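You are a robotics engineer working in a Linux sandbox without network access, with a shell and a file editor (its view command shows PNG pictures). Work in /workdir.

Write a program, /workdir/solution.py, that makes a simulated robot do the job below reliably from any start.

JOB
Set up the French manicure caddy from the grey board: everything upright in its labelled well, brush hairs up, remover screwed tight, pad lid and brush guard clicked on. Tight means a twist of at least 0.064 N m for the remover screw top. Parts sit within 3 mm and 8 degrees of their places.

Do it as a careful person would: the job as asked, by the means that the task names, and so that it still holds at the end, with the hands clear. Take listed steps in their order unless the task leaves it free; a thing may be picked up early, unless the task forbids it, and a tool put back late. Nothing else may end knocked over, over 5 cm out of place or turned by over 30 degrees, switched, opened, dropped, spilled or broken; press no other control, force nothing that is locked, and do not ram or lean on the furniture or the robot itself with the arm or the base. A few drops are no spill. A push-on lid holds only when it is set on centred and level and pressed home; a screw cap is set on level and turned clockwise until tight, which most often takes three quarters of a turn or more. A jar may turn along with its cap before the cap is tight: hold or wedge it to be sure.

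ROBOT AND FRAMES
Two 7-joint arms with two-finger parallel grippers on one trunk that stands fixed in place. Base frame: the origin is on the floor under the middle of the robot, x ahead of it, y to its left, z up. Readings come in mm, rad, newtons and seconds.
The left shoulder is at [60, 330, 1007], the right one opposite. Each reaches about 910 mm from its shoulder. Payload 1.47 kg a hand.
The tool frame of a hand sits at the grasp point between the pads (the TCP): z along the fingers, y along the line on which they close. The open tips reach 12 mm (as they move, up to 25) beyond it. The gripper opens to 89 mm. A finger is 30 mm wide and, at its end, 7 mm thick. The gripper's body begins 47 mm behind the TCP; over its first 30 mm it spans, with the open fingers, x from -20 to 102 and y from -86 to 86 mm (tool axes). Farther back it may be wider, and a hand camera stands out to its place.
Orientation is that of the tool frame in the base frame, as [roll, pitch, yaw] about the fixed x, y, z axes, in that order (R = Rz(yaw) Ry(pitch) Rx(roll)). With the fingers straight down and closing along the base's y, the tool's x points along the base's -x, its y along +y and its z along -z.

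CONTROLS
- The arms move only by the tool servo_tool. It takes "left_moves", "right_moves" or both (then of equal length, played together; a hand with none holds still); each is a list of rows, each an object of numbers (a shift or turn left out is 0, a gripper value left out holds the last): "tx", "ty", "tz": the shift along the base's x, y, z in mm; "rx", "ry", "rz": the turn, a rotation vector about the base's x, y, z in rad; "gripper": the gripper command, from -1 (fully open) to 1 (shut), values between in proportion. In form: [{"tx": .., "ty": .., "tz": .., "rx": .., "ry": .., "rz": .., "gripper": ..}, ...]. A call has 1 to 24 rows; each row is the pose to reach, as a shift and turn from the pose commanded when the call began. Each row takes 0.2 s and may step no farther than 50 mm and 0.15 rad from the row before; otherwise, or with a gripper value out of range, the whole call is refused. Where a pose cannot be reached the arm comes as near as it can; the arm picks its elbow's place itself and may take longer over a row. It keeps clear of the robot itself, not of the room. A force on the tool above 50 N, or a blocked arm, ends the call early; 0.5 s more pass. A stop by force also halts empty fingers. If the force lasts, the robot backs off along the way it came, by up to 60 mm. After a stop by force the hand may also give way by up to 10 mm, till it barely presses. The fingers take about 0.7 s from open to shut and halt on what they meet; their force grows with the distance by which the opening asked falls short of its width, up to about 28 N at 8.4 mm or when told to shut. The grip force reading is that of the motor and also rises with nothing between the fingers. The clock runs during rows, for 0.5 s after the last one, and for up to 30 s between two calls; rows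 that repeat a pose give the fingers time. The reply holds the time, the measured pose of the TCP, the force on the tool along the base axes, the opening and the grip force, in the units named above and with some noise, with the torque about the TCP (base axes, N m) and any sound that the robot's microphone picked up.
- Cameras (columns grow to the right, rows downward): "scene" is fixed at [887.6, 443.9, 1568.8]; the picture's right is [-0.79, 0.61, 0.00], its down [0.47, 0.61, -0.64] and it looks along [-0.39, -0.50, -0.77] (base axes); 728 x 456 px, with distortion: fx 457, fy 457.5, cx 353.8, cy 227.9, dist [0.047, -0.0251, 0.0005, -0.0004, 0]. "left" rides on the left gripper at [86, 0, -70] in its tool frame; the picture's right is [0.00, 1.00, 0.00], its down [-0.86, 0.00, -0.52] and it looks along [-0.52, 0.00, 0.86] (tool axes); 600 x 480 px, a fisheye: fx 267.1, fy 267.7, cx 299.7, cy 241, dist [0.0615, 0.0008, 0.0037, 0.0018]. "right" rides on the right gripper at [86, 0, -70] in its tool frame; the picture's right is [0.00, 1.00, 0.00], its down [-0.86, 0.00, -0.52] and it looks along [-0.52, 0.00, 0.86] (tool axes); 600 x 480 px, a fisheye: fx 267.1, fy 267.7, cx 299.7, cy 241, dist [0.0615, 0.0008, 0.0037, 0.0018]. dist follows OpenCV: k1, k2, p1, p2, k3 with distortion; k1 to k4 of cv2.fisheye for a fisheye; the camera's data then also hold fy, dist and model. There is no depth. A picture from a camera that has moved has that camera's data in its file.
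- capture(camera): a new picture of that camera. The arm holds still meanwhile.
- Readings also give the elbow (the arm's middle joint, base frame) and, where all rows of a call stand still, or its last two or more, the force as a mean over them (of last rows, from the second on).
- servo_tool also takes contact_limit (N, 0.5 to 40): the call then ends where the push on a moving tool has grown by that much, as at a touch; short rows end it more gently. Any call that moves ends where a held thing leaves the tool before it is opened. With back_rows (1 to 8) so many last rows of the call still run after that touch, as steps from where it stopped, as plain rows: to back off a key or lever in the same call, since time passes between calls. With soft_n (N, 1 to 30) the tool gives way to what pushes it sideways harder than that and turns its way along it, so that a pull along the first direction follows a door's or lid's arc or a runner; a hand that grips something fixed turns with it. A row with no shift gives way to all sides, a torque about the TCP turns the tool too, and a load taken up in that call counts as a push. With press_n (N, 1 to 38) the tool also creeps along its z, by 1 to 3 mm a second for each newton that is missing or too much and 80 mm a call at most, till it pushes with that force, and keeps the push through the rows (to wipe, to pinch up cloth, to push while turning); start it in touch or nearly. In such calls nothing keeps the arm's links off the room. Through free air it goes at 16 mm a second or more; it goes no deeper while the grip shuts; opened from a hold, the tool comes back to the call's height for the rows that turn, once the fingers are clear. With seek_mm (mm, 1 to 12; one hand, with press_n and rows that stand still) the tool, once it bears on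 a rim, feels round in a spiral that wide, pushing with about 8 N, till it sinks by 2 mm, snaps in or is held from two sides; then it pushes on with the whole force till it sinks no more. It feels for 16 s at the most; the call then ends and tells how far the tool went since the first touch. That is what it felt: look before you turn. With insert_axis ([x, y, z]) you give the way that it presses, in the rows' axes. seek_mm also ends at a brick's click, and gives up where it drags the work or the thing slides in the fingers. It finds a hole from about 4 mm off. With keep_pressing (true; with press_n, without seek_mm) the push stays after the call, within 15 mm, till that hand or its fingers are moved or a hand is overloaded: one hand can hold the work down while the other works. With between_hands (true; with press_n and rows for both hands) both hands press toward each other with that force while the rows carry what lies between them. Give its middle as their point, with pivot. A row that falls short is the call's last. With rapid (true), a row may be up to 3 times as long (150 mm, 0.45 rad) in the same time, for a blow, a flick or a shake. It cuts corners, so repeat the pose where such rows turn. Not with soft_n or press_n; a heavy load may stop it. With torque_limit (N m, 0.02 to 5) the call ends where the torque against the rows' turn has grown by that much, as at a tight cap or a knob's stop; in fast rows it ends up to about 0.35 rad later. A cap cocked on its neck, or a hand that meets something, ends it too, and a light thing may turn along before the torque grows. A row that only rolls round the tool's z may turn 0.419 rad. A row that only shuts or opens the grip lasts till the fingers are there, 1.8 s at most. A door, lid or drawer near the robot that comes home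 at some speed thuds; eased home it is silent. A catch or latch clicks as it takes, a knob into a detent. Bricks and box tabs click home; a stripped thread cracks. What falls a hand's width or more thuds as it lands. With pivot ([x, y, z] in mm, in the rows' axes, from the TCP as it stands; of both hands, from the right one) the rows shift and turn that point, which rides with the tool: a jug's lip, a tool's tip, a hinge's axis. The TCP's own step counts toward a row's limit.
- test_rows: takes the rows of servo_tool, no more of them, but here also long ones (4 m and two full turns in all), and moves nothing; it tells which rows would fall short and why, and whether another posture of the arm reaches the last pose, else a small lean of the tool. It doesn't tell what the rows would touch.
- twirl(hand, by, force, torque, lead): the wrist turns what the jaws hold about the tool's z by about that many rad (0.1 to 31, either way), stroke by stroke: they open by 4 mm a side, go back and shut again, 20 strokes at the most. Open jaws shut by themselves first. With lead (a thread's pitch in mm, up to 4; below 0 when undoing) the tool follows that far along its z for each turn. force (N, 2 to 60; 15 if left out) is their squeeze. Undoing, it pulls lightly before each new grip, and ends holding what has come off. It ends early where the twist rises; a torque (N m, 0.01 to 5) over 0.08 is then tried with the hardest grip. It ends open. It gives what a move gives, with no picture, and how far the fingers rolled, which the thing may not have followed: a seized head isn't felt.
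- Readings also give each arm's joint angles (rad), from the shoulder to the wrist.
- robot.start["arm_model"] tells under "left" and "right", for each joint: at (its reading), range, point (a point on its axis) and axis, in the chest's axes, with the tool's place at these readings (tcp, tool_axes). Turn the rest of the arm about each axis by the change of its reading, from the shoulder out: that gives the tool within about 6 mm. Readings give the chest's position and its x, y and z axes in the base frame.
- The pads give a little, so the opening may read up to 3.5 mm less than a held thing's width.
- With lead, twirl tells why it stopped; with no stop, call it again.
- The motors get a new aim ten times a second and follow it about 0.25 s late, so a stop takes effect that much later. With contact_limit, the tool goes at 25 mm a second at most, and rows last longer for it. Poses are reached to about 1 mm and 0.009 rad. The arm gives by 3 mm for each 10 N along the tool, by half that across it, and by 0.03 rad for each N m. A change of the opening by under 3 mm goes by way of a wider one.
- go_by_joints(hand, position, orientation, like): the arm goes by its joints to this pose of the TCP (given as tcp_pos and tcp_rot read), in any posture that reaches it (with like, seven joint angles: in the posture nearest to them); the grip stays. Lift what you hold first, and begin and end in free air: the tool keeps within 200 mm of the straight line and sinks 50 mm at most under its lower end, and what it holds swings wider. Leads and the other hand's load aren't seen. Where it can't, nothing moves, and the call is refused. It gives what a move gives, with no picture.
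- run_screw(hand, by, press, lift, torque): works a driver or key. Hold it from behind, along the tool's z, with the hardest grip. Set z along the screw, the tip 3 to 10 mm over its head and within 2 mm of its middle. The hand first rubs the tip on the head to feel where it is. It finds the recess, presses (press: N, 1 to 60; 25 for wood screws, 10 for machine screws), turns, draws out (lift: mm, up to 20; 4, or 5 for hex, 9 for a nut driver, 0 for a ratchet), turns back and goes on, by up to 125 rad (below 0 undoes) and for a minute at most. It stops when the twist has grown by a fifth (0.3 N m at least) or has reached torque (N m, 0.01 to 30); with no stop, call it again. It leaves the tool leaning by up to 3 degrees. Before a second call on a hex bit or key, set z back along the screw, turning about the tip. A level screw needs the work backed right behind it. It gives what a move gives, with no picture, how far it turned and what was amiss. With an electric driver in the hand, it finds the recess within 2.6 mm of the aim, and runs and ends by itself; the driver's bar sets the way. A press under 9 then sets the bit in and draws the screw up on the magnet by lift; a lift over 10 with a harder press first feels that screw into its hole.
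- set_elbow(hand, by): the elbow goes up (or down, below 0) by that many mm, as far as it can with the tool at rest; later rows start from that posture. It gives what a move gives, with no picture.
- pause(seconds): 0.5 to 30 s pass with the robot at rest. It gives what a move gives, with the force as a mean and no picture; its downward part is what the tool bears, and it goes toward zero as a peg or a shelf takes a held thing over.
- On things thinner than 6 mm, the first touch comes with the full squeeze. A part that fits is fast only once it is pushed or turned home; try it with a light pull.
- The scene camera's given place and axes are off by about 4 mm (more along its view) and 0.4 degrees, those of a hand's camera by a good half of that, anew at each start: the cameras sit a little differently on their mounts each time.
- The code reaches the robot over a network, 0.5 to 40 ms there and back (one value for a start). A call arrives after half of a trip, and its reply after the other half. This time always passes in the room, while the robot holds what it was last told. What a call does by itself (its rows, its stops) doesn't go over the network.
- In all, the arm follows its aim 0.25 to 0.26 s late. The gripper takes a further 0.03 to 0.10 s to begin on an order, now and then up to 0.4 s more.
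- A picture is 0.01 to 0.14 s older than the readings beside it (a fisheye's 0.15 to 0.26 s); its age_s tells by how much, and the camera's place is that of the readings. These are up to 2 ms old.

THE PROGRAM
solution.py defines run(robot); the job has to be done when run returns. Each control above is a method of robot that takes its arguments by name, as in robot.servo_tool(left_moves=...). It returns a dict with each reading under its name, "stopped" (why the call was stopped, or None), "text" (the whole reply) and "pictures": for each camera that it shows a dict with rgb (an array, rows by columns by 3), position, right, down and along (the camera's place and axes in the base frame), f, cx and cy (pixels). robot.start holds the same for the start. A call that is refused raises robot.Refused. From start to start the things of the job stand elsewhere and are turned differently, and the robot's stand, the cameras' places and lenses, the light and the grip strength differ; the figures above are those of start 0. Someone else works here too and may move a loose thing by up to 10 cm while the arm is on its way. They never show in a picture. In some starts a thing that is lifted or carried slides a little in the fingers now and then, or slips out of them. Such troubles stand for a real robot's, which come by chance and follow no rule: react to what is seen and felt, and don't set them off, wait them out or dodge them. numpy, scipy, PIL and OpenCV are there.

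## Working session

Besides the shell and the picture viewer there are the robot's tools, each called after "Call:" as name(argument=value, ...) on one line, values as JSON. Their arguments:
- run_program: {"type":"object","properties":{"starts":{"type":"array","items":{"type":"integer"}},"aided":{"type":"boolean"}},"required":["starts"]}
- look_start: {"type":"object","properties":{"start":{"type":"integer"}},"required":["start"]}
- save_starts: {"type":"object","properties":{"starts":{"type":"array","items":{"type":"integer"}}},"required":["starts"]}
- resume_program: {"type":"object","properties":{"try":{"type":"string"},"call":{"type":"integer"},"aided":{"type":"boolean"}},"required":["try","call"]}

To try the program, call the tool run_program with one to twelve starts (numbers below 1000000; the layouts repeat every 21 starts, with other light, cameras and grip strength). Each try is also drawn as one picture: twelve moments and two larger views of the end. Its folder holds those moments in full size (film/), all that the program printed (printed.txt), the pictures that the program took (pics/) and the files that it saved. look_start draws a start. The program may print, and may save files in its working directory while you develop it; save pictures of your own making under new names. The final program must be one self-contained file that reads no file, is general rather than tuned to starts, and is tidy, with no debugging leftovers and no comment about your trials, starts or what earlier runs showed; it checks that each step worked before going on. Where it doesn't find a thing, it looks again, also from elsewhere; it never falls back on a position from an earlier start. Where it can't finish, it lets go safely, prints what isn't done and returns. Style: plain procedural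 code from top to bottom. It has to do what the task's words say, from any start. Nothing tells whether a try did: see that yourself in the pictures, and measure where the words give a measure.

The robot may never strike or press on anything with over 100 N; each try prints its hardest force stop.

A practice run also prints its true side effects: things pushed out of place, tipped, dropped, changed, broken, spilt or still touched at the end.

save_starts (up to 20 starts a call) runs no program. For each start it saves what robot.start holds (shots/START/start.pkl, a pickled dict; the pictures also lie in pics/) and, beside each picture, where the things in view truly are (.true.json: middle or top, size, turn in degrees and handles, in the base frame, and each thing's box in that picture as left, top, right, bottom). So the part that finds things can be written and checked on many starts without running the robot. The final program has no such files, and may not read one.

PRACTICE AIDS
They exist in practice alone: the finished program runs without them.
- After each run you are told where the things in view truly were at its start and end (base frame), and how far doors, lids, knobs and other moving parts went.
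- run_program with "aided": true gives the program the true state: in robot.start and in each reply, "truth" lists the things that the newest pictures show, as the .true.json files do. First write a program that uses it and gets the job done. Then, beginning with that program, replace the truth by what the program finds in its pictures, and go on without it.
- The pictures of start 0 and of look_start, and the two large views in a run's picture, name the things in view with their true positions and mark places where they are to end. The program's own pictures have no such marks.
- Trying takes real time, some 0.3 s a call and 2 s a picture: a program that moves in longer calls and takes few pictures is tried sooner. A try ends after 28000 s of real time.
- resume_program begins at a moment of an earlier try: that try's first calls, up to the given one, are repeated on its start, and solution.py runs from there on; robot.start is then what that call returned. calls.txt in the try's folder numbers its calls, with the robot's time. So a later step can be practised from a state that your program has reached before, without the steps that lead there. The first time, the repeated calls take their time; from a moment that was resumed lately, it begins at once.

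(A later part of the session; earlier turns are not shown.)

```bash
cd /workdir; ls; ls src dev runs; cat src/10_base.py src/20_view.py
```

```text
dev
mont.py
pics
prog.py
runs
shots
solution.py
src
start0
truth_all.txt
tt.py
dev:
__pycache__
ba0.py
build.py
cal0.npy
cam0.py
data.py
gm.py
lib0.py
showv.py
t2.py
t3.py
t4.py
t5.py
t6.py
t7.py
t_caddy.py

runs:
002_start1
004_start0
005_start0
006_start3
007_start3
008_start3
009_start3
010_start1
010_start2
011_start21
011_start22
011_start23
011_start25
011_start26
011_start27
011_start28
011_start29

src:
10_base.py
20_view.py
30_caddy.py
40_parts.py
50_find.py
"""Sets up the French manicure caddy with two arms and their hand cameras.

Lengths are in mm, angles in rad. Every part is a solid of revolution; its place is
(foot, axis): the middle of its underside and the direction from there to its top.
"""
from functools import cache
from types import SimpleNamespace

import cv2
import numpy as np
from scipy import ndimage
from scipy.spatial.transform import Rotation

UP = np.array([0.0, 0.0, 1.0])
HANDS = ("left", "right")
SIDE = {"left": 1, "right": -1}
OTHER = {"left": "right", "right": "left"}
SHOULDER = {"left": np.array([60.0, 330.0, 1007.0]), "right": np.array([60.0, -330.0, 1007.0])}
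FINGERS_DOWN = np.diag([1.0, -1.0, -1.0])
CAMERA_AT = np.array([86.0, 0.0, -70.0])
CAMERA_AXES = np.array([[0, 1, 0], [-0.8562, 0, -0.5166], [-0.5166, 0, 0.8562]]).T
FULLY_OPEN = 89.0

# The caddy's frame has its origin in the middle of the top face, x away from the robot.
CADDY_HALF = np.array([67.8, 134.6])
BOARD_MIDDLE, BOARD_HALF = np.array([-47.0, 0.0]), np.array([120.0, 320.0])
BOARD_Z, TABLE_Z = -30.0, -36.0
WORK_LOW, WORK_HIGH = np.array([-205.0, -520.0, -33.0]), np.array([110.0, 520.0, 60.0])

# Wells: x, y, depth, outer radius of the printed ring.
WELLS = {
    "base coat": (43.0, 99.0, 16.0, 18.6),
    "pink polish": (43.0, 33.0, 16.0, 18.6),
    "white polish": (43.0, -33.0, 16.0, 18.6),
    "top coat": (43.0, -99.0, 16.0, 18.6),
    "remover": (-26.0, 100.0, 16.0, 25.0),
    "dip cup": (-26.0, 33.0, 8.5, 18.15),
    "brush": (-26.0, -25.0, 24.0, 7.5),
    "pad tub": (-24.0, -93.0, 16.0, 32.0),
}


def polish_profile(fill, cap):
    return [(5, 0, fill), (5, 13.1, fill), (30, 13, fill), (35.7, 8.9, cap), (69, 7, cap), (69, 0, None)]


# Outlines from foot to top: height, radius, and the colour from there to the next corner.
PROFILES = {
    "remover": [(0, 0, "sky"), (0, 19.3, "sky"), (3.5, 21, "sky"), (69, 21, "sky"), (77.5, 17.4, "sky"),
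                (85, 8.8, "sky"), (97.7, 8.9, None), (97.7, 0, None)],
    "pad lid": [(0, 0, "mint"), (0, 28.9, "mint"), (11.5, 28.9, "mint"), (11.5, 7.5, "mint"),
                (23.5, 7.5, "mint"), (23.5, 0, None)],
    "pad tub": [(0, 0, "white"), (0, 26.5, "white"), (2.2, 28, "white"), (43, 28, "white"),
                (44.3, 27, "white"), (51.6, 26, "white"), (51.6, 0, None)],
    "pink polish": polish_profile("rose", "magenta"),
    "top coat": polish_profile("lilac", "black"),
    "base coat": polish_profile("cream", "ochre"),
    "white polish": polish_profile("white", "white"),
    "brush": [(0, 0, "black"), (0, 3.4, "black"), (111.5, 3.5, "gold"), (113.5, 3.6, "gold"), (115, 4.9, "gold"),
              (117, 3.3, "gold"), (141, 2.7, "black"), (148, 2, "black"), (153, 0, None)],
    "screw top": [(0, 0, None), (0, 13, "teal"), (17.3, 12.9, "teal"), (17.3, 0, None)],
    "dip cup": [(0.5, 0, "frost"), (0.5, 13.1, "frost"), (25.2, 16, "frost"), (25.2, 0, None)],
    "brush guard": [(0, 0, None), (0, 6, "gold"), (46, 5.7, "gold"), (46, 0, None)],
}

# Colours: means and spreads of brightness, redness and blueness, the board being zero.
COLOURS = {
    "black": ((-1.35, 0.10, -0.12), (0.45, 0.15, 0.14)),
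    "cream": ((0.00, 0.16, -0.23), (0.38, 0.055, 0.075)),
    "frost": ((0.23, 0.03, -0.05), (0.16, 0.035, 0.035)),
    "gold": ((-0.30, 0.25, -0.56), (0.40, 0.08, 0.17)),
    "lilac": ((0.10, 0.06, 0.00), (0.38, 0.05, 0.04)),
    "magenta": ((0.00, 0.83, 0.20), (0.32, 0.20, 0.08)),
    "mint": ((0.25, -0.24, -0.12), (0.30, 0.07, 0.04)),
    "ochre": ((-0.10, 0.35, -0.57), (0.30, 0.065, 0.13)),
    "rose": ((0.03, 0.40, -0.04), (0.40, 0.10, 0.055)),
    "sky": ((0.12, -0.19, -0.02), (0.33, 0.06, 0.035)),
    "teal": ((-0.30, -0.70, 0.02), (0.45, 0.23, 0.06)),
    "white": ((0.35, 0.05, -0.065), (0.33, 0.04, 0.04)),
}
HUE_LOW, HUE_STEP, HUE_BINS = np.array([-2.0, -1.2, -1.0]), np.array([0.14, 0.03, 0.03]), (21, 84, 48)

# The height of the point on each part's axis by whose colour it is first sought.
TELLTALE = {"remover": (60, "sky"), "pad lid": (8, "mint"), "pad tub": (35, "white"),
            "pink polish": (52, "magenta"), "top coat": (22, "lilac"), "base coat": (22, "cream"),
            "white polish": (26, "white"), "brush": (128, "gold"), "screw top": (9, "teal"),
            "dip cup": (13, "frost"), "brush guard": (25, "gold")}

S = SimpleNamespace()


# ---------------------------------------------------------------- geometry

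def unit(v):
    return v / np.maximum(np.linalg.norm(v, axis=-1, keepdims=True), 1e-9)


def turn(vector):
    return Rotation.from_rotvec(vector).as_matrix()


def wrap(angle):
    return (angle + np.pi) % (2 * np.pi) - np.pi


def heading(angle):
    return np.stack([np.cos(angle), np.sin(angle), np.zeros_like(angle)], -1)


def grid(*ranges):
    return np.stack(np.meshgrid(*ranges, indexing="ij"), -1)


def from_caddy(points, caddy=None):
    caddy = S.caddy if caddy is None else caddy
    return np.asarray(points, float) @ turn(caddy[3] * UP).T + caddy[:3]


def to_caddy(points):
    return (points - S.caddy[:3]) @ turn(S.caddy[3] * UP)


def finger_reach(width):
    """How far the fingertips stand beyond the TCP at this opening."""
    return np.sqrt(55.0 ** 2 - (35.46 - (FULLY_OPEN - width) / 2) ** 2) - 30.0


def gripper_boxes(width):
    """The gripper as boxes (x, y and z ranges) in the tool frame; the camera comes last."""
    tip, half = finger_reach(width), width / 2
    boxes = []
    for x, inner, outer, back, front in [(15, half, half + 7.5, tip - 9, tip),
                                         (15, half, half + 14, tip - 40, tip - 9),
                                         (15, half + 4, half + 30, tip - 62, tip - 40),
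                                         (18, 15, max(half + 38, 60), -80, tip - 62)]:
        boxes += [(-x, x, inner, outer, back, front), (-x, x, -outer, -inner, back, front)]
    return boxes + [(-22, 22, -52, 52, -110, -49), (-36, 36, -55, 55, -160, -105),
                    (-62, -20, -18, 18, -120, -76), (-46, 46, -46, 46, -290, -150),
                    (20, 102, -14, 14, -120, -72), (68, 102, -20, 20, -95, -47)]


def box_points(box, spacing):
    """Points on the faces of a box."""
    ranges = [np.linspace(a, b, int(np.ceil((b - a) / spacing)) + 1) for a, b in np.reshape(box, (3, 2))]
    points = grid(*ranges)
    on_face = np.ones(points.shape[:3], bool)
    on_face[1:-1, 1:-1, 1:-1] = False
    return points[on_face]


# ---------------------------------------------------------------- pictures

def mount_camera(view, error):
    """Sets the camera's place from the tool's pose and the error of its mount."""
    position, rotation = view.tool
    view.eye = position + rotation @ (CAMERA_AT + error[:3])
    view.axes = rotation @ turn(error[3:] / 1000) @ CAMERA_AXES


def project(view, points):
    """Fisheye projection of points in the base frame to pixels."""
    local = (points - view.eye) @ view.axes
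    radius = np.hypot(local[..., 0], local[..., 1]) + 1e-9
    angle = np.arctan2(radius, local[..., 2])
    square, k = angle * angle, view.dist
    scale = angle * (1 + square * (k[0] + square * (k[1] + square * (k[2] + square * k[3])))) / radius
    return local[..., :2] * scale[..., None] * view.focal + view.centre


def sample(image, pixels):
    """Interpolated values of an image at pixels of any shape; zero outside of it."""
    flat = pixels.reshape(-1, 2).astype(np.float32)
    padded = np.resize(flat, (len(flat) // 1024 + 1, 1024, 2)) if len(flat) else np.zeros((1, 1024, 2), np.float32)
    values = cv2.remap(image, padded, None, cv2.INTER_LINEAR)
    return values.reshape((-1,) + image.shape[2:])[:len(flat)].reshape(pixels.shape[:-1] + image.shape[2:])


def make_view(picture, hand, tools, widths):
    """A picture with its camera and a mask of the pixels that no gripper hides."""
    view = SimpleNamespace(hand=hand, tool=tools[hand], image=picture["rgb"].astype(np.float32),
                           focal=np.array([picture["f"], picture["fy"]]), dist=picture["dist"],
                           centre=np.array([picture["cx"], picture["cy"]]))
    mount_camera(view, S.mount[hand])
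    rows, columns = np.indices(view.image.shape[:2])
    free = (np.hypot(columns - view.centre[0], rows - view.centre[1]) < 1.2 * view.focal[0]).astype(np.uint8)
    free[:3], free[-3:], free[:, :3], free[:, -3:] = 0, 0, 0, 0
    for side in HANDS:
        position, rotation = tools[side]
        for box in gripper_boxes(widths[side])[:9 if side == hand else None]:
            points = position + box_points(box, 25) @ rotation.T
            points = points[unit(points - view.eye) @ view.axes[:, 2] > 0]
            if len(points) > 2:
                cv2.fillConvexPoly(free, cv2.convexHull(np.int32(project(view, points))), 0)
    view.free = cv2.erode(free, np.ones((5, 5), np.uint8)).astype(np.float32)
    return view


def find_edges(view, points, tangents, outward, reach, known=None):
    """Looks across a modelled outline for edges, within reach pixels of it.

    With known, only edges count where the picture turns away from that colour on the way
    outward. Returns the edges' pixels, the outline's normals and the edges' contrast.
    """
    pixels = project(view, points)
    along = unit(project(view, points + 0.2 * tangents) - pixels)
    normal = along[:, ::-1] * [1, -1]
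    normal *= np.sign(((project(view, points + 0.2 * outward) - pixels) * normal).sum(1) + 1e-12)[:, None]
    steps = np.arange(-reach - 1, reach + 1.01, 0.5)
    across = pixels[:, None] + normal[:, None] * steps[:, None]
    colours = sum(sample(view.image, across + shift * along[:, None]) for shift in (-1, 0, 1)) / 3
    if known is None:
        slope = np.linalg.norm(colours[:, 2:] - colours[:, :-2], axis=2)
    else:
        apart = np.linalg.norm(colours - known, axis=2)
        slope = apart[:, 2:] - apart[:, :-2]
    slope = slope / (np.linalg.norm(colours[:, 1:-1], axis=2).mean(1, keepdims=True) + 60)
    before, here, after = slope[:, :-2], slope[:, 1:-1], slope[:, 2:]
    steps = steps[2:-2]
    merit = np.where((here >= before) & (here > after) & (here > 0), here, 0)
    best = np.argmax(np.sqrt(merit) * np.exp(-0.7 * (steps / reach) ** 2), axis=1)
    index = np.arange(len(points)), best
    bend = np.maximum(2 * here[index] - before[index] - after[index], 1e-6)
    offset = steps[best] + np.clip(0.25 * (after[index] - before[index]) / bend, -0.25, 0.25)
    found = pixels + normal * offset[:, None]
    return found, normal, merit[index] * (sample(view.free, found) > 0.99)


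def fit_edges(start, spread, observe, reaches):
    """Fits parameters so that an outline lies on the pictures' edges.

    observe(x, reach) gives a function from parameters to pixels, and what find_edges gives.
    spread tells how far each parameter is expected to lie from start. Returns the
    parameters and the share of the outline that lies on an edge.
    """
    x, support = np.array(start, float), 0.0
    stiffness = 1 / np.square(spread)
    nudges = np.diag(np.minimum(spread, 1) * 1e-3)
    for reach in reaches:
        predict, found, normal, contrast = observe(x, reach)
        if len(found) < 8:
            return x, 0.0
        pixels = predict(x)
        miss = ((pixels - found) * normal).sum(1)
        slopes = np.stack([((predict(x + n) - pixels) * normal).sum(1) / n.sum() for n in nudges], 1)
        trust = np.clip(contrast / 0.04, 0, 1) ** 2
        step = np.zeros_like(x)
        for scale in (0.6, 0.35, 0.2, 0.2):
            weight = trust / (1 + ((miss + slopes @ step) / (scale * reach)) ** 2) ** 2
            weighted = slopes.T * weight
            step = -np.linalg.solve(weighted @ slopes + np.diag(stiffness), weighted @ miss + stiffness * (x - start))
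        x = x + step
        support = np.mean(trust * np.exp(-((miss + slopes @ step) / 0.9) ** 2))
    return x, support
```

```bash
cd /workdir; cat src/30_caddy.py src/40_parts.py
```

```text
# ---------------------------------------------------------------- the caddy

def caddy_outline():
    """Points, tangents and the way out of the pink, for the top's rim and the printed rings."""
    rows = []
    for x, y, _, radius in WELLS.values():
        angles = np.linspace(0, 2 * np.pi, int(radius * 1.2) + 6, endpoint=False)
        rows += [(np.array([x, y, 0]) + radius * way, np.cross(UP, way), -way) for way in heading(angles)]
    for way in heading(np.arange(4) * np.pi / 2):
        along = np.cross(UP, way)
        depth, length = abs(way[:2] @ CADDY_HALF), abs(along[:2] @ CADDY_HALF)
        rows += [(depth * way + at * along, along, way) for at in np.arange(4 - length, length - 3, 8)]
    return [np.array(column) for column in zip(*rows)]


def caddy_picture(places):
    """How the caddy on its board looks from above, at points in its frame."""
    picture = np.full(places.shape[:2] + (3,), (135, 88, 25), np.float32)
    picture[(np.abs(places - BOARD_MIDDLE) < BOARD_HALF).all(-1)] = (95, 98, 100)
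    picture[(np.abs(places) < CADDY_HALF).all(-1)] = (200, 160, 150)
    for x, y, _, radius in WELLS.values():
        picture[np.linalg.norm(places - (x, y), axis=-1) < radius - 1] = (125, 92, 85)
    return picture


def spot_caddy(view):
    """The rough place and turn of the caddy in a picture, and how well it matches (up to 1)."""
    best = (None, 0.0)
    span = np.arange(-152, 153, 4.0)
    xs, ys = np.arange(150, 1050, 4.0), np.arange(-550, 550, 4.0)
    for height in np.arange(736, 870, 20):
        pixels = project(view, grid(xs, ys, [height])[:, :, 0])
        above = np.log(sample(view.image, pixels) + 20)
        for yaw in np.arange(-0.8, 0.81, 0.08):
            places = grid(span[14:-14], span) @ turn(yaw * UP)[:2, :2]
            match = cv2.matchTemplate(above, np.log(caddy_picture(places) + 20), cv2.TM_CCOEFF_NORMED)
            i, j = np.unravel_index(match.argmax(), match.shape)
            if match[i, j] > best[1]:
                best = (np.array([xs[i] - span[14], ys[j] - span[0], height, yaw]), match[i, j])
    return best


def caddy_edges(view, caddy, reach):
    """The points of the caddy's outline that this view shows, and the edges found near them."""
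    points, tangents, outward = caddy_outline()
    world, rotation = from_caddy(points, caddy), turn(caddy[3] * UP)
    pixels = project(view, world)
    seen = (sample(view.free, pixels) > 0.99) & (unit(view.eye - world)[:, 2] > 0.3)
    seen &= ~hidden(view.eye, world, S.places)
    if reach > 4:
        seen &= (np.abs(points[:, :2]) > CADDY_HALF - 1).any(1)
    if not seen.any():
        return points[seen], np.zeros((0, 2)), np.zeros((0, 2)), np.zeros(0)
    tangents, outward = tangents[seen] @ rotation.T, outward[seen] @ rotation.T
    pink = np.median(sample(view.image, project(view, world[seen] - 4 * outward)), axis=0)
    return (points[seen],) + find_edges(view, world[seen], tangents, outward, reach, pink)


def fit_caddy(views, spread, reaches, mount_spread=None):
    """Refines the caddy's place and, with mount_spread, the cameras' mounts. Returns the support."""
    def mounted(x):
        if mount_spread is not None:
            for view in views:
                mount_camera(view, x[4:].reshape(2, 6)[HANDS.index(view.hand)])

    def observe(x, reach):
        mounted(x)
        points, found, normal, contrast = zip(*[caddy_edges(view, x[:4], reach) for view in views])

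        def predict(y):
            mounted(y)
            return np.concatenate([project(view, from_caddy(p, y[:4])) for view, p in zip(views, points)])
        return predict, np.concatenate(found), np.concatenate(normal), np.concatenate(contrast)

    start = S.caddy
    if mount_spread is not None:
        start = np.concatenate([start] + [S.mount[hand] for hand in HANDS])
        spread = np.concatenate([spread, mount_spread, mount_spread])
    x, support = fit_edges(start, spread, observe, reaches)
    if support > 0.3:
        S.caddy = x[:4]
        if mount_spread is not None:
            S.mount = dict(zip(HANDS, x[4:].reshape(2, 6)))
    mounted(np.concatenate([S.caddy] + [S.mount[hand] for hand in HANDS]))
    return support


# ---------------------------------------------------------------- the parts

def corners(name):
    return np.array([corner[:2] for corner in PROFILES[name]], float)


def length(name):
    return PROFILES[name][-1][0]


def across(axis):
    """Two directions square to an axis (or to each of many) and to each other."""
    first = unit(np.cross(axis, np.where(np.abs(axis[..., 2:]) < 0.7, UP, [1.0, 0.0, 0.0])))
    return first, np.cross(axis, first)


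def inside(name, place, points, margin):
    """Which points lie in a part that is grown by margin."""
    heights, radii = corners(name)[1:-1].T
    offset = points - place[0]
    height = offset @ place[1]
    radius = np.sqrt(np.maximum((offset * offset).sum(-1) - height * height, 0))
    return ((height > heights[0] - margin) & (height < length(name) + margin)
            & (radius < np.interp(height, heights, radii) + margin))


def hidden(eye, points, places, margin=2.0):
    """Which points the parts at these places hide from an eye."""
    result = np.zeros(len(points), bool)
    rays = unit(eye - points)
    for name, (foot, axis) in places.items():
        size = np.hypot(length(name) / 2, corners(name)[:, 1].max()) + 2
        middle = foot + axis * length(name) / 2 - points
        nearest = (middle * rays).sum(1)
        close = (middle * middle).sum(1) - nearest ** 2 < size ** 2
        steps = np.maximum(nearest[close, None] + np.arange(-size, size, 2), 1.0)
        on_rays = points[close, None] + steps[..., None] * rays[close, None]
        result[close] |= inside(name, (foot, axis), on_rays, margin).any(1)
    return result


def part_outline(name, place, eye):
    """The edges of a part that an eye sees: points, tangents and outward directions."""
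    foot, axis = place
    shape, colours = corners(name), [corner[2] for corner in PROFILES[name]]
    eye_height = (eye - foot) @ axis
    eye_radius = np.linalg.norm(eye - foot - eye_height * axis) + 1e-6
    front = unit(eye - foot - eye_height * axis + 1e-6 * across(axis)[0])
    side = np.cross(axis, front)
    runs = np.diff(shape, axis=0)
    normals = unit(runs[:, ::-1] * [-1, 1])
    rows = []

    def facing(k, angles):
        return (normals[k, 0] * (eye_height - shape[k, 0])
                + normals[k, 1] * (eye_radius * np.cos(angles) - shape[k, 1])) > 0

    for k, (height, radius) in enumerate(shape[:-1]):
        if runs[k, 0] > 2.5:
            cosine = (radius - normals[k, 0] / normals[k, 1] * (eye_height - height)) / eye_radius
            for angle in np.arccos(cosine) * np.array([1, -1]) if abs(cosine) < 0.97 else ():
                way = np.cos(angle) * front + np.sin(angle) * side
                run = runs[k, 0] * axis + runs[k, 1] * way
                count = int(np.linalg.norm(run) * np.linalg.norm(np.cross(unit(run), unit(eye - foot))) / 3) + 1
                rows += [(foot + height * axis + radius * way + run * (i + 0.5) / count, unit(run), way)
                         for i in range(count)]
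        if k > 0:
            angles = np.linspace(0, 2 * np.pi, int(radius * 1.6) + 4, endpoint=False)
            below, above = facing(k - 1, angles), facing(k, angles)
            convex = runs[k - 1, 1] * runs[k, 0] > runs[k - 1, 0] * runs[k, 1]
            sharp = normals[k - 1] @ normals[k] < 0.4 or colours[k] not in (colours[k - 1], None)
            for angle in angles[((below != above) & convex) | (below & above & sharp)]:
                way = np.cos(angle) * front + np.sin(angle) * side
                rows.append((foot + height * axis + radius * way, np.cross(axis, way), way))
    points, tangents, outward = (np.array(column) for column in zip(*rows))
    seen = ~hidden(eye, points, {name: place}, -0.4)
    return points[seen], tangents[seen], outward[seen]


def fit_part(name, place, views, shift=5.0, tilt=0.2, reaches=(4, 3, 2, 2)):
    """Refines a part's place on the edges in the views. Returns the place and its support.

    shift (one number, or three along the base's axes) and tilt tell how far it may be off.
    """
    others = {other: where for other, where in S.places.items() if other != name}
    middle = place[0] + place[1] * length(name) / 2
    first, second = across(place[1])

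    def motion(x):
        return middle + x[:3], turn(x[3] * first + x[4] * second)

    def placed(x):
        centre, rotation = motion(x)
        return centre + rotation @ (place[0] - middle), rotation @ place[1]

    def observe(x, reach):
        centre, rotation = motion(x)
        seen, edges = [], []
        for view in views:
            points, tangents, outward = part_outline(name, placed(x), view.eye)
            keep = (sample(view.free, project(view, points)) > 0.99) & ~hidden(view.eye, points, others)
            keep &= ~in_caddy(view.eye, points)
            if keep.any():
                seen.append((view, (points[keep] - centre) @ rotation))
                edges.append(find_edges(view, points[keep], tangents[keep], outward[keep], reach))

        def predict(y):
            centre, rotation = motion(y)
            return np.concatenate([project(view, centre + points @ rotation.T) for view, points in seen])
        return [predict] + ([np.concatenate(column) for column in zip(*edges)] or [[], [], []])

    x, support = fit_edges(np.zeros(5), np.r_[np.ones(3) * shift, tilt, tilt] / 3, observe, reaches)
    return placed(x), support


def in_caddy(eye, points):
    """Which points lie down in a well or behind the caddy, as seen from an eye."""
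    low, eye = to_caddy(points), to_caddy(eye)
    on_top = low + (eye - low) * (-low[:, 2:] / np.maximum(eye[2] - low[:, 2:], 1))
    return (low[:, 2] < 0.5) & (np.abs(on_top[:, :2]) < CADDY_HALF + 1).all(1)
```

```bash
cd /workdir; cat src/50_find.py; cat dev/data.py dev/build.py
```

```text
# ---------------------------------------------------------------- finding parts

def balance_colours(views):
    """Sets each camera's gain so that the board reads as a neutral grey of 100."""
    places = grid(np.arange(-160, 70, 10), np.r_[-310:-150:10, 160:310:10], [BOARD_Z]).reshape(-1, 3)
    for hand in HANDS:
        colours = []
        for view in views:
            pixels = project(view, from_caddy(places))
            if view.hand == hand:
                colours.append(sample(view.image, pixels[sample(view.free, pixels) > 0.99]))
        S.gain[hand] = np.float32(100 / np.median(np.concatenate(colours), axis=0))


def sort_colours(view):
    """Sorts a view's pixels into colour bins, and notes how much each bin speaks for each colour.

    A colour counts for more the rarer it is, on the table and off it.
    """
    red, green, blue = np.moveaxis(view.image * S.gain[view.hand], 2, 0)
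    level = (red + green + blue) / 3 + 15
    hues = np.stack([np.log(level / 115), (red - green) / level, (blue - green) / level])
    flat = (grid(*map(np.arange, level.shape))[..., ::-1] - view.centre) / view.focal
    spread = np.linalg.norm(flat, axis=-1, keepdims=True)
    angle = spread / (1 + view.dist[0] * spread ** 2)
    rays = np.concatenate([unit(flat) * np.sin(angle), np.cos(angle)], -1) @ view.axes.T
    ends = to_caddy(view.eye + rays * (view.eye[2] - S.caddy[2] - TABLE_Z) / np.maximum(-rays[..., 2:], 0.01))
    off_table = (ends[..., 0] < WORK_LOW[0] + 15) | (np.abs(ends[..., 1]) > WORK_HIGH[1] + 80)
    cells = np.int32((hues - HUE_LOW[:, None, None]) / HUE_STEP[:, None, None])
    bins = np.ravel_multi_index((off_table, *cells), (2,) + HUE_BINS, mode="clip")
    counts = np.bincount(bins[view.free > 0], minlength=2 * np.prod(HUE_BINS)).reshape((2,) + HUE_BINS)
    usual = ndimage.gaussian_filter(counts / (counts.sum((1, 2, 3), keepdims=True) + 1), (0, 0.7, 0.7, 0.7)).ravel()
    present, bins = np.unique(bins, return_inverse=True)
    view.bins = np.uint16((bins.reshape(level.shape) + 1) * (view.free > 0))
    view.odds = {None: np.zeros(len(present) + 1, np.float32)}
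    for colour in COLOURS:
        ratio = colour_share(colour)[present % np.prod(HUE_BINS)] / (usual[present] + 2e-6)
        view.odds[colour] = np.float32(np.r_[0, np.minimum(np.log(0.15 + ratio), 2.5)])


@cache
def colour_share(colour):
    mean, spread = COLOURS[colour]
    hues = HUE_LOW + (grid(*map(np.arange, HUE_BINS)) + 0.5) * HUE_STEP
    share = (1 + (((hues - mean) / spread) ** 2).sum(-1) / 8) ** -5.5
    return (share / share.sum()).ravel()


def bins_at(view, bins, points):
    pixels = np.int32(project(view, points) + 0.5)
    return bins[np.clip(pixels[..., 1], 0, bins.shape[0] - 1), np.clip(pixels[..., 0], 0, bins.shape[1] - 1)]


def unclaimed_bins(view, name):
    """A view's colour bins, blanked where the other known parts are."""
    if not hasattr(view, "bins"):
        sort_colours(view)
    taken = np.zeros(view.bins.shape, np.uint8)
    for other, (foot, axis) in S.places.items():
        if other != name and unit(foot - view.eye) @ view.axes[:, 2] > 0.1:
            ways = heading(np.arange(16) * np.pi / 8)[:, :2] @ np.array(across(axis))
            rings = [project(view, foot + height * axis + (radius + 1.5) * ways) for height, radius in corners(other)]
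            for pair in zip(rings, rings[1:]):
                cv2.fillConvexPoly(taken, cv2.convexHull(np.int32(np.concatenate(pair) + 0.5)), 1)
    return view.bins * (1 - taken)


@cache
def surface_points(name, count=120):
    """Evenly spread points on a part: their coordinates, normals and colours, in its own frame."""
    shape = corners(name)
    runs = np.diff(shape, axis=0)
    steps = (np.arange(50) + 0.5) / 50
    fine = (shape[:-1, None] + runs[:, None] * steps[:, None]).reshape(-1, 2)
    area = np.cumsum(fine[:, 1] * np.repeat(np.linalg.norm(runs, axis=1), 50))
    index = np.searchsorted(area, (np.arange(count) + 0.5) / count * area[-1])
    ways, normals = heading(np.arange(count) * 2.39996), unit(runs[:, ::-1] * [-1, 1])[index // 50]
    return (ways * fine[index, 1:] + UP * fine[index, :1], ways * normals[:, 1:] + UP * normals[:, :1],
            [PROFILES[name][k][2] for k in index // 50])


def colour_match(name, middles, axes, views, bins, count=120):
    """How well the views' colours agree with a part at each of many places."""
    points, normals, colours = surface_points(name, count)
    frames = np.stack([*across(axes), axes], 1)
    points, normals = middles[:, None] + (points - UP * length(name) / 2) @ frames, normals @ frames
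    total = np.zeros(len(middles))
    for view, view_bins in zip(views, bins):
        facing = np.maximum(np.einsum("hpk,hk->hp", normals, unit(view.eye - middles)), 0)
        found = bins_at(view, view_bins, points)
        for colour in set(colours):
            chosen = np.array([c == colour for c in colours])
            total += (view.odds[colour][found[:, chosen]] * facing[:, chosen]).sum(1)
    return total * 4 / count / len(views)


def views_of(point, views, most=6):
    """The nearest views that show a point."""
    showing = [view for view in views if sample(view.free, project(view, point[None]))[0] > 0.99]
    return sorted(showing, key=lambda view: np.linalg.norm(view.eye - point))[:most]


def ground(points):
    """The height of the table, the board or the caddy under points."""
    flat = to_caddy(points)[..., :2]
    height = np.where((np.abs(flat - BOARD_MIDDLE) < BOARD_HALF).all(-1), BOARD_Z, TABLE_Z)
    on_caddy = (np.abs(flat) < CADDY_HALF).all(-1)
    if on_caddy.any():
        height[on_caddy] = 0
        for x, y, depth, radius in WELLS.values():
            height[np.hypot(flat[..., 0] - x, flat[..., 1] - y) < radius + 1] = -depth
    return height + S.caddy[2]


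def air_under(name, feet, axes):
    """How far a part would sink from each of many places; negative if it is in the ground."""
    shape = np.vstack([corners(name), (0, corners(name)[1, 1])])
    ways = heading(np.arange(8) * np.pi / 4)
    rings = (shape[:, None, :1] * UP + shape[:, None, 1:] * ways).reshape(-1, 3)
    points = feet[:, None] + rings @ np.stack([*across(axes), axes], 1)
    return (points[..., 2] - ground(points)).min(1)


def match_part(name, middles, axes, views, bins, shift, tilt):
    """Starting from the best of many guesses, the resting place where a part's colours match best."""
    random = np.random.default_rng(0)
    for count in (40, 40, 60, 60, 120, 120, 120):
        air = air_under(name, middles - axes * length(name) / 2, axes)
        middles = middles - UP * (air - np.clip(air, 0, 14 if name == "brush" else 1))[:, None]
        order = np.argsort(-colour_match(name, middles, axes, views, bins, count))
        parents = order[np.arange(70) % min(5, len(order))]
        noise = random.normal(size=(2, 70, 3)) * (np.arange(70) >= 5)[:, None]
        middles, axes = middles[parents] + shift * noise[0], unit(axes[parents] + tilt * noise[1])
        shift, tilt = 0.7 * shift, 0.75 * tilt
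    return middles[0] - axes[0] * length(name) / 2, axes[0]


def judge(name, place, views, bins):
    """Fits a part on the edges. Returns its place and how sure that is, from 0 to 1."""
    (foot, axis), support = fit_part(name, place, views)
    match = colour_match(name, (foot + axis * length(name) / 2)[None], axis[None], views, bins)[0]
    air = air_under(name, foot[None], axis[None])[0]
    amiss = max(-air - 2, air - (14 if name == "brush" else 2), 0)
    return (foot, axis), support * np.clip(match, 0.01, 1) ** 0.5 * (0.96 + 0.04 * axis[2]) / (1 + amiss / 20)


def identify(name, point, views, bins):
    """Tries a part standing, leaning, lying and upside down, with its telltale at a point."""
    height = TELLTALE[name][0]
    shift = 2 + np.interp(height, *corners(name)[1:-1].T) / 4
    tilt = min(0.3, 2 * shift / length(name))
    around = heading(np.arange(72) * np.pi / 36)
    leaning, steep = unit(UP + 0.35 * around[::6]), unit(UP + np.vstack([around[::6], 2 * around[3::6]]))
    best = (None, 0.0)
    for ways, play in ((UP[None], 0), (leaning, tilt), (np.vstack([around, steep, -steep]), tilt), (-leaning, tilt)):
        axes = np.tile(ways, (3, 1))
        middles = point + axes * (length(name) / 2 - height + np.repeat([-9, 0, 9], len(ways))[:, None])
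        place = match_part(name, middles, axes, views, bins, shift, play)
        best = max(best, judge(name, place, views, bins), key=lambda result: result[1])
    return best


def search(names, views, low, high):
    """Seeks parts in a box of the caddy's frame, and notes the places of those it finds."""
    cells = from_caddy(grid(*[np.arange(a, b, 3.5) for a, b in zip(low, high)])).astype(np.float32)
    pixels = []
    for view in views:
        pixel = np.int32(project(view, cells) + 0.5)
        index = np.ravel_multi_index((pixel[..., 1], pixel[..., 0]), view.free.shape, mode="clip")
        pixels.append(np.int32(index * (np.linalg.norm(cells - view.eye, axis=-1) < 420)))
    for name in names:
        S.places.pop(name, None)
    for name in names:
        height, colour = TELLTALE[name]
        radius = np.interp(height, *corners(name)[1:-1].T)
        bins = {id(view): unclaimed_bins(view, name) for view in views}
        odds = [view.odds[colour][bins[id(view)].ravel()][index] for view, index in zip(views, pixels)]
        votes = ndimage.gaussian_filter(sum(odds) / (sum(o != 0 for o in odds) + 1.5), min(radius, 14) / 8)
        best = (None, 0.0)
        for _ in range(6):
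            peak = cells[np.unravel_index(votes.argmax(), votes.shape)].astype(float)
            if votes.max() < 0.1 or best[1] > 0.55:
                break
            votes[np.linalg.norm(cells - peak, axis=-1) < radius + 14] = 0
            near = views_of(peak, views)
            if len(near) > 1:
                best = max(best, identify(name, peak, near, [bins[id(view)] for view in near]), key=lambda r: r[1])
        S.sure[name] = best[1]
        if best[1] > 0.3:
            S.places[name] = best[0]
import sys,pickle,json,glob,os; sys.path[:0]=['/workdir','/workdir/dev']
exec(open('/workdir/dev/build.py').read())
import prog; from prog import *
np.set_printoptions(suppress=True,precision=2,linewidth=170)
NAME={'new white polish':'white polish','new pink polish':'pink polish','new top coat':'top coat','new base coat':'base coat','new remover':'remover','remover screw top':'screw top','pad tub':'pad tub','pad tub lid':'pad lid','dip cup':'dip cup','brush guard':'brush guard','filbert brush':'brush'}
RUNS=sorted(glob.glob('/workdir/runs/01[12]_start*'))
def load(run,mode=1):
    S.mount={h:np.zeros(6) for h in HANDS}; S.places={}
    V=[]
    for d in pickle.load(open(run+'/views.pkl','rb')):
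        if d['cam']=='scene': continue
        tools=dict(d['tcp'])
        if mode==0:
            R=np.array([d['right'],d['down'],d['along']]).T@CAMERA_AXES.T; R=Rotation.from_matrix(R).as_matrix()
            tools[d['cam']]=(d['position']-R@CAMERA_AT,R)
        v=make_view(d,d['cam'],tools,d['width']); v.tag=d['tag']; V.append(v)
    T=json.load(open(run+'/truth.json')) if os.path.exists(run+'/truth.json') else {}
    return V,{NAME.get(k,k):t for k,t in T.items()}
def tile(ims,cols,out='/workdir/pics/a.png'):
    H=max(i.shape[0] for i in ims);W=max(i.shape[1] for i in ims)
    ims=[np.pad(i,((0,H-i.shape[0]),(0,W-i.shape[1]),(0,0))) for i in ims]
    while len(ims)%cols: ims.append(ims[0]*0)
    cv2.imwrite(out,np.vstack([np.hstack(ims[k:k+cols]) for k in range(0,len(ims),cols)]))
def calibrated(run):
    """views of a survey run with the cameras calibrated (cached)"""
    V,T=load(run,1); f=run+'/cal.pkl'
    if os.path.exists(f): S.caddy,S.mount=pickle.load(open(f,'rb'))
    else:
        S.caddy=np.r_[np.array(T['caddy block']['centre'])+[0,0,15],0]
        fit_caddy([v for v in V if v.tag in('cal','survey','overview')],np.array([5,5,5,.05]),(8,6,3,2,2),np.array([1,1,1,2,2,2.])*.5)
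        pickle.dump((S.caddy,S.mount),open(f,'wb'))
    for v in V: mount_camera(v,S.mount[v.hand])
    return V,T
def true_places(run,V,T):
    """places fitted from the truth's centres (cached)"""
    f=run+'/places.pkl'
    if os.path.exists(f): return pickle.load(open(f,'rb'))
    out={}
    for n in PROFILES:
        t=T[n]; c=np.array(t['centre']); tl=np.radians(t['tilt'])
        near=[v for v in V if np.linalg.norm(v.eye-c)<330 and sample(v.free,project(v,c[None]))[0]>.9]
        best=(None,-1)
        for a in (np.arange(24)*np.pi/12 if tl>.05 else [0.]):
            ax=np.sin(tl)*heading(np.float64(a))+np.cos(tl)*UP
            p=fit_part(n,(c-ax*length(n)/2,ax),near[-4:],1.,.15,(3,2))
            if p[1]>best[1]: best=p
        out[n]=fit_part(n,best[0],near,3.,.1)[0]
    pickle.dump(out,open(f,'wb')); return out
def crop(v,n,place,size=200,span=None,dots=True,gamma=.8):
    c=place[0]+place[1]*length(n)/2; u=project(v,c); P,Tn,O=part_outline(n,place,v.eye); uv=project(v,P)
    h=span or np.abs(uv-u).max()+7; k=size/2/h
    M=np.array([[k,0,size/2-k*u[0]],[0,k,size/2-k*u[1]]])
    im=cv2.warpAffine(np.uint8(255*(np.clip(v.image[...,::-1],0,255)/255)**gamma),M,(size,size),flags=cv2.INTER_CUBIC)
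    if dots:
        for q in (uv-u)*k+size/2:
            if 0<=q.min() and q.max()<size-1: cv2.circle(im,(int(round(q[0])),int(round(q[1]))),1,(0,255,0),-1)
    return im
import glob
open('/workdir/prog.py','w').write(''.join(open(f).read() for f in sorted(glob.glob('/workdir/src/*.py'))))
```

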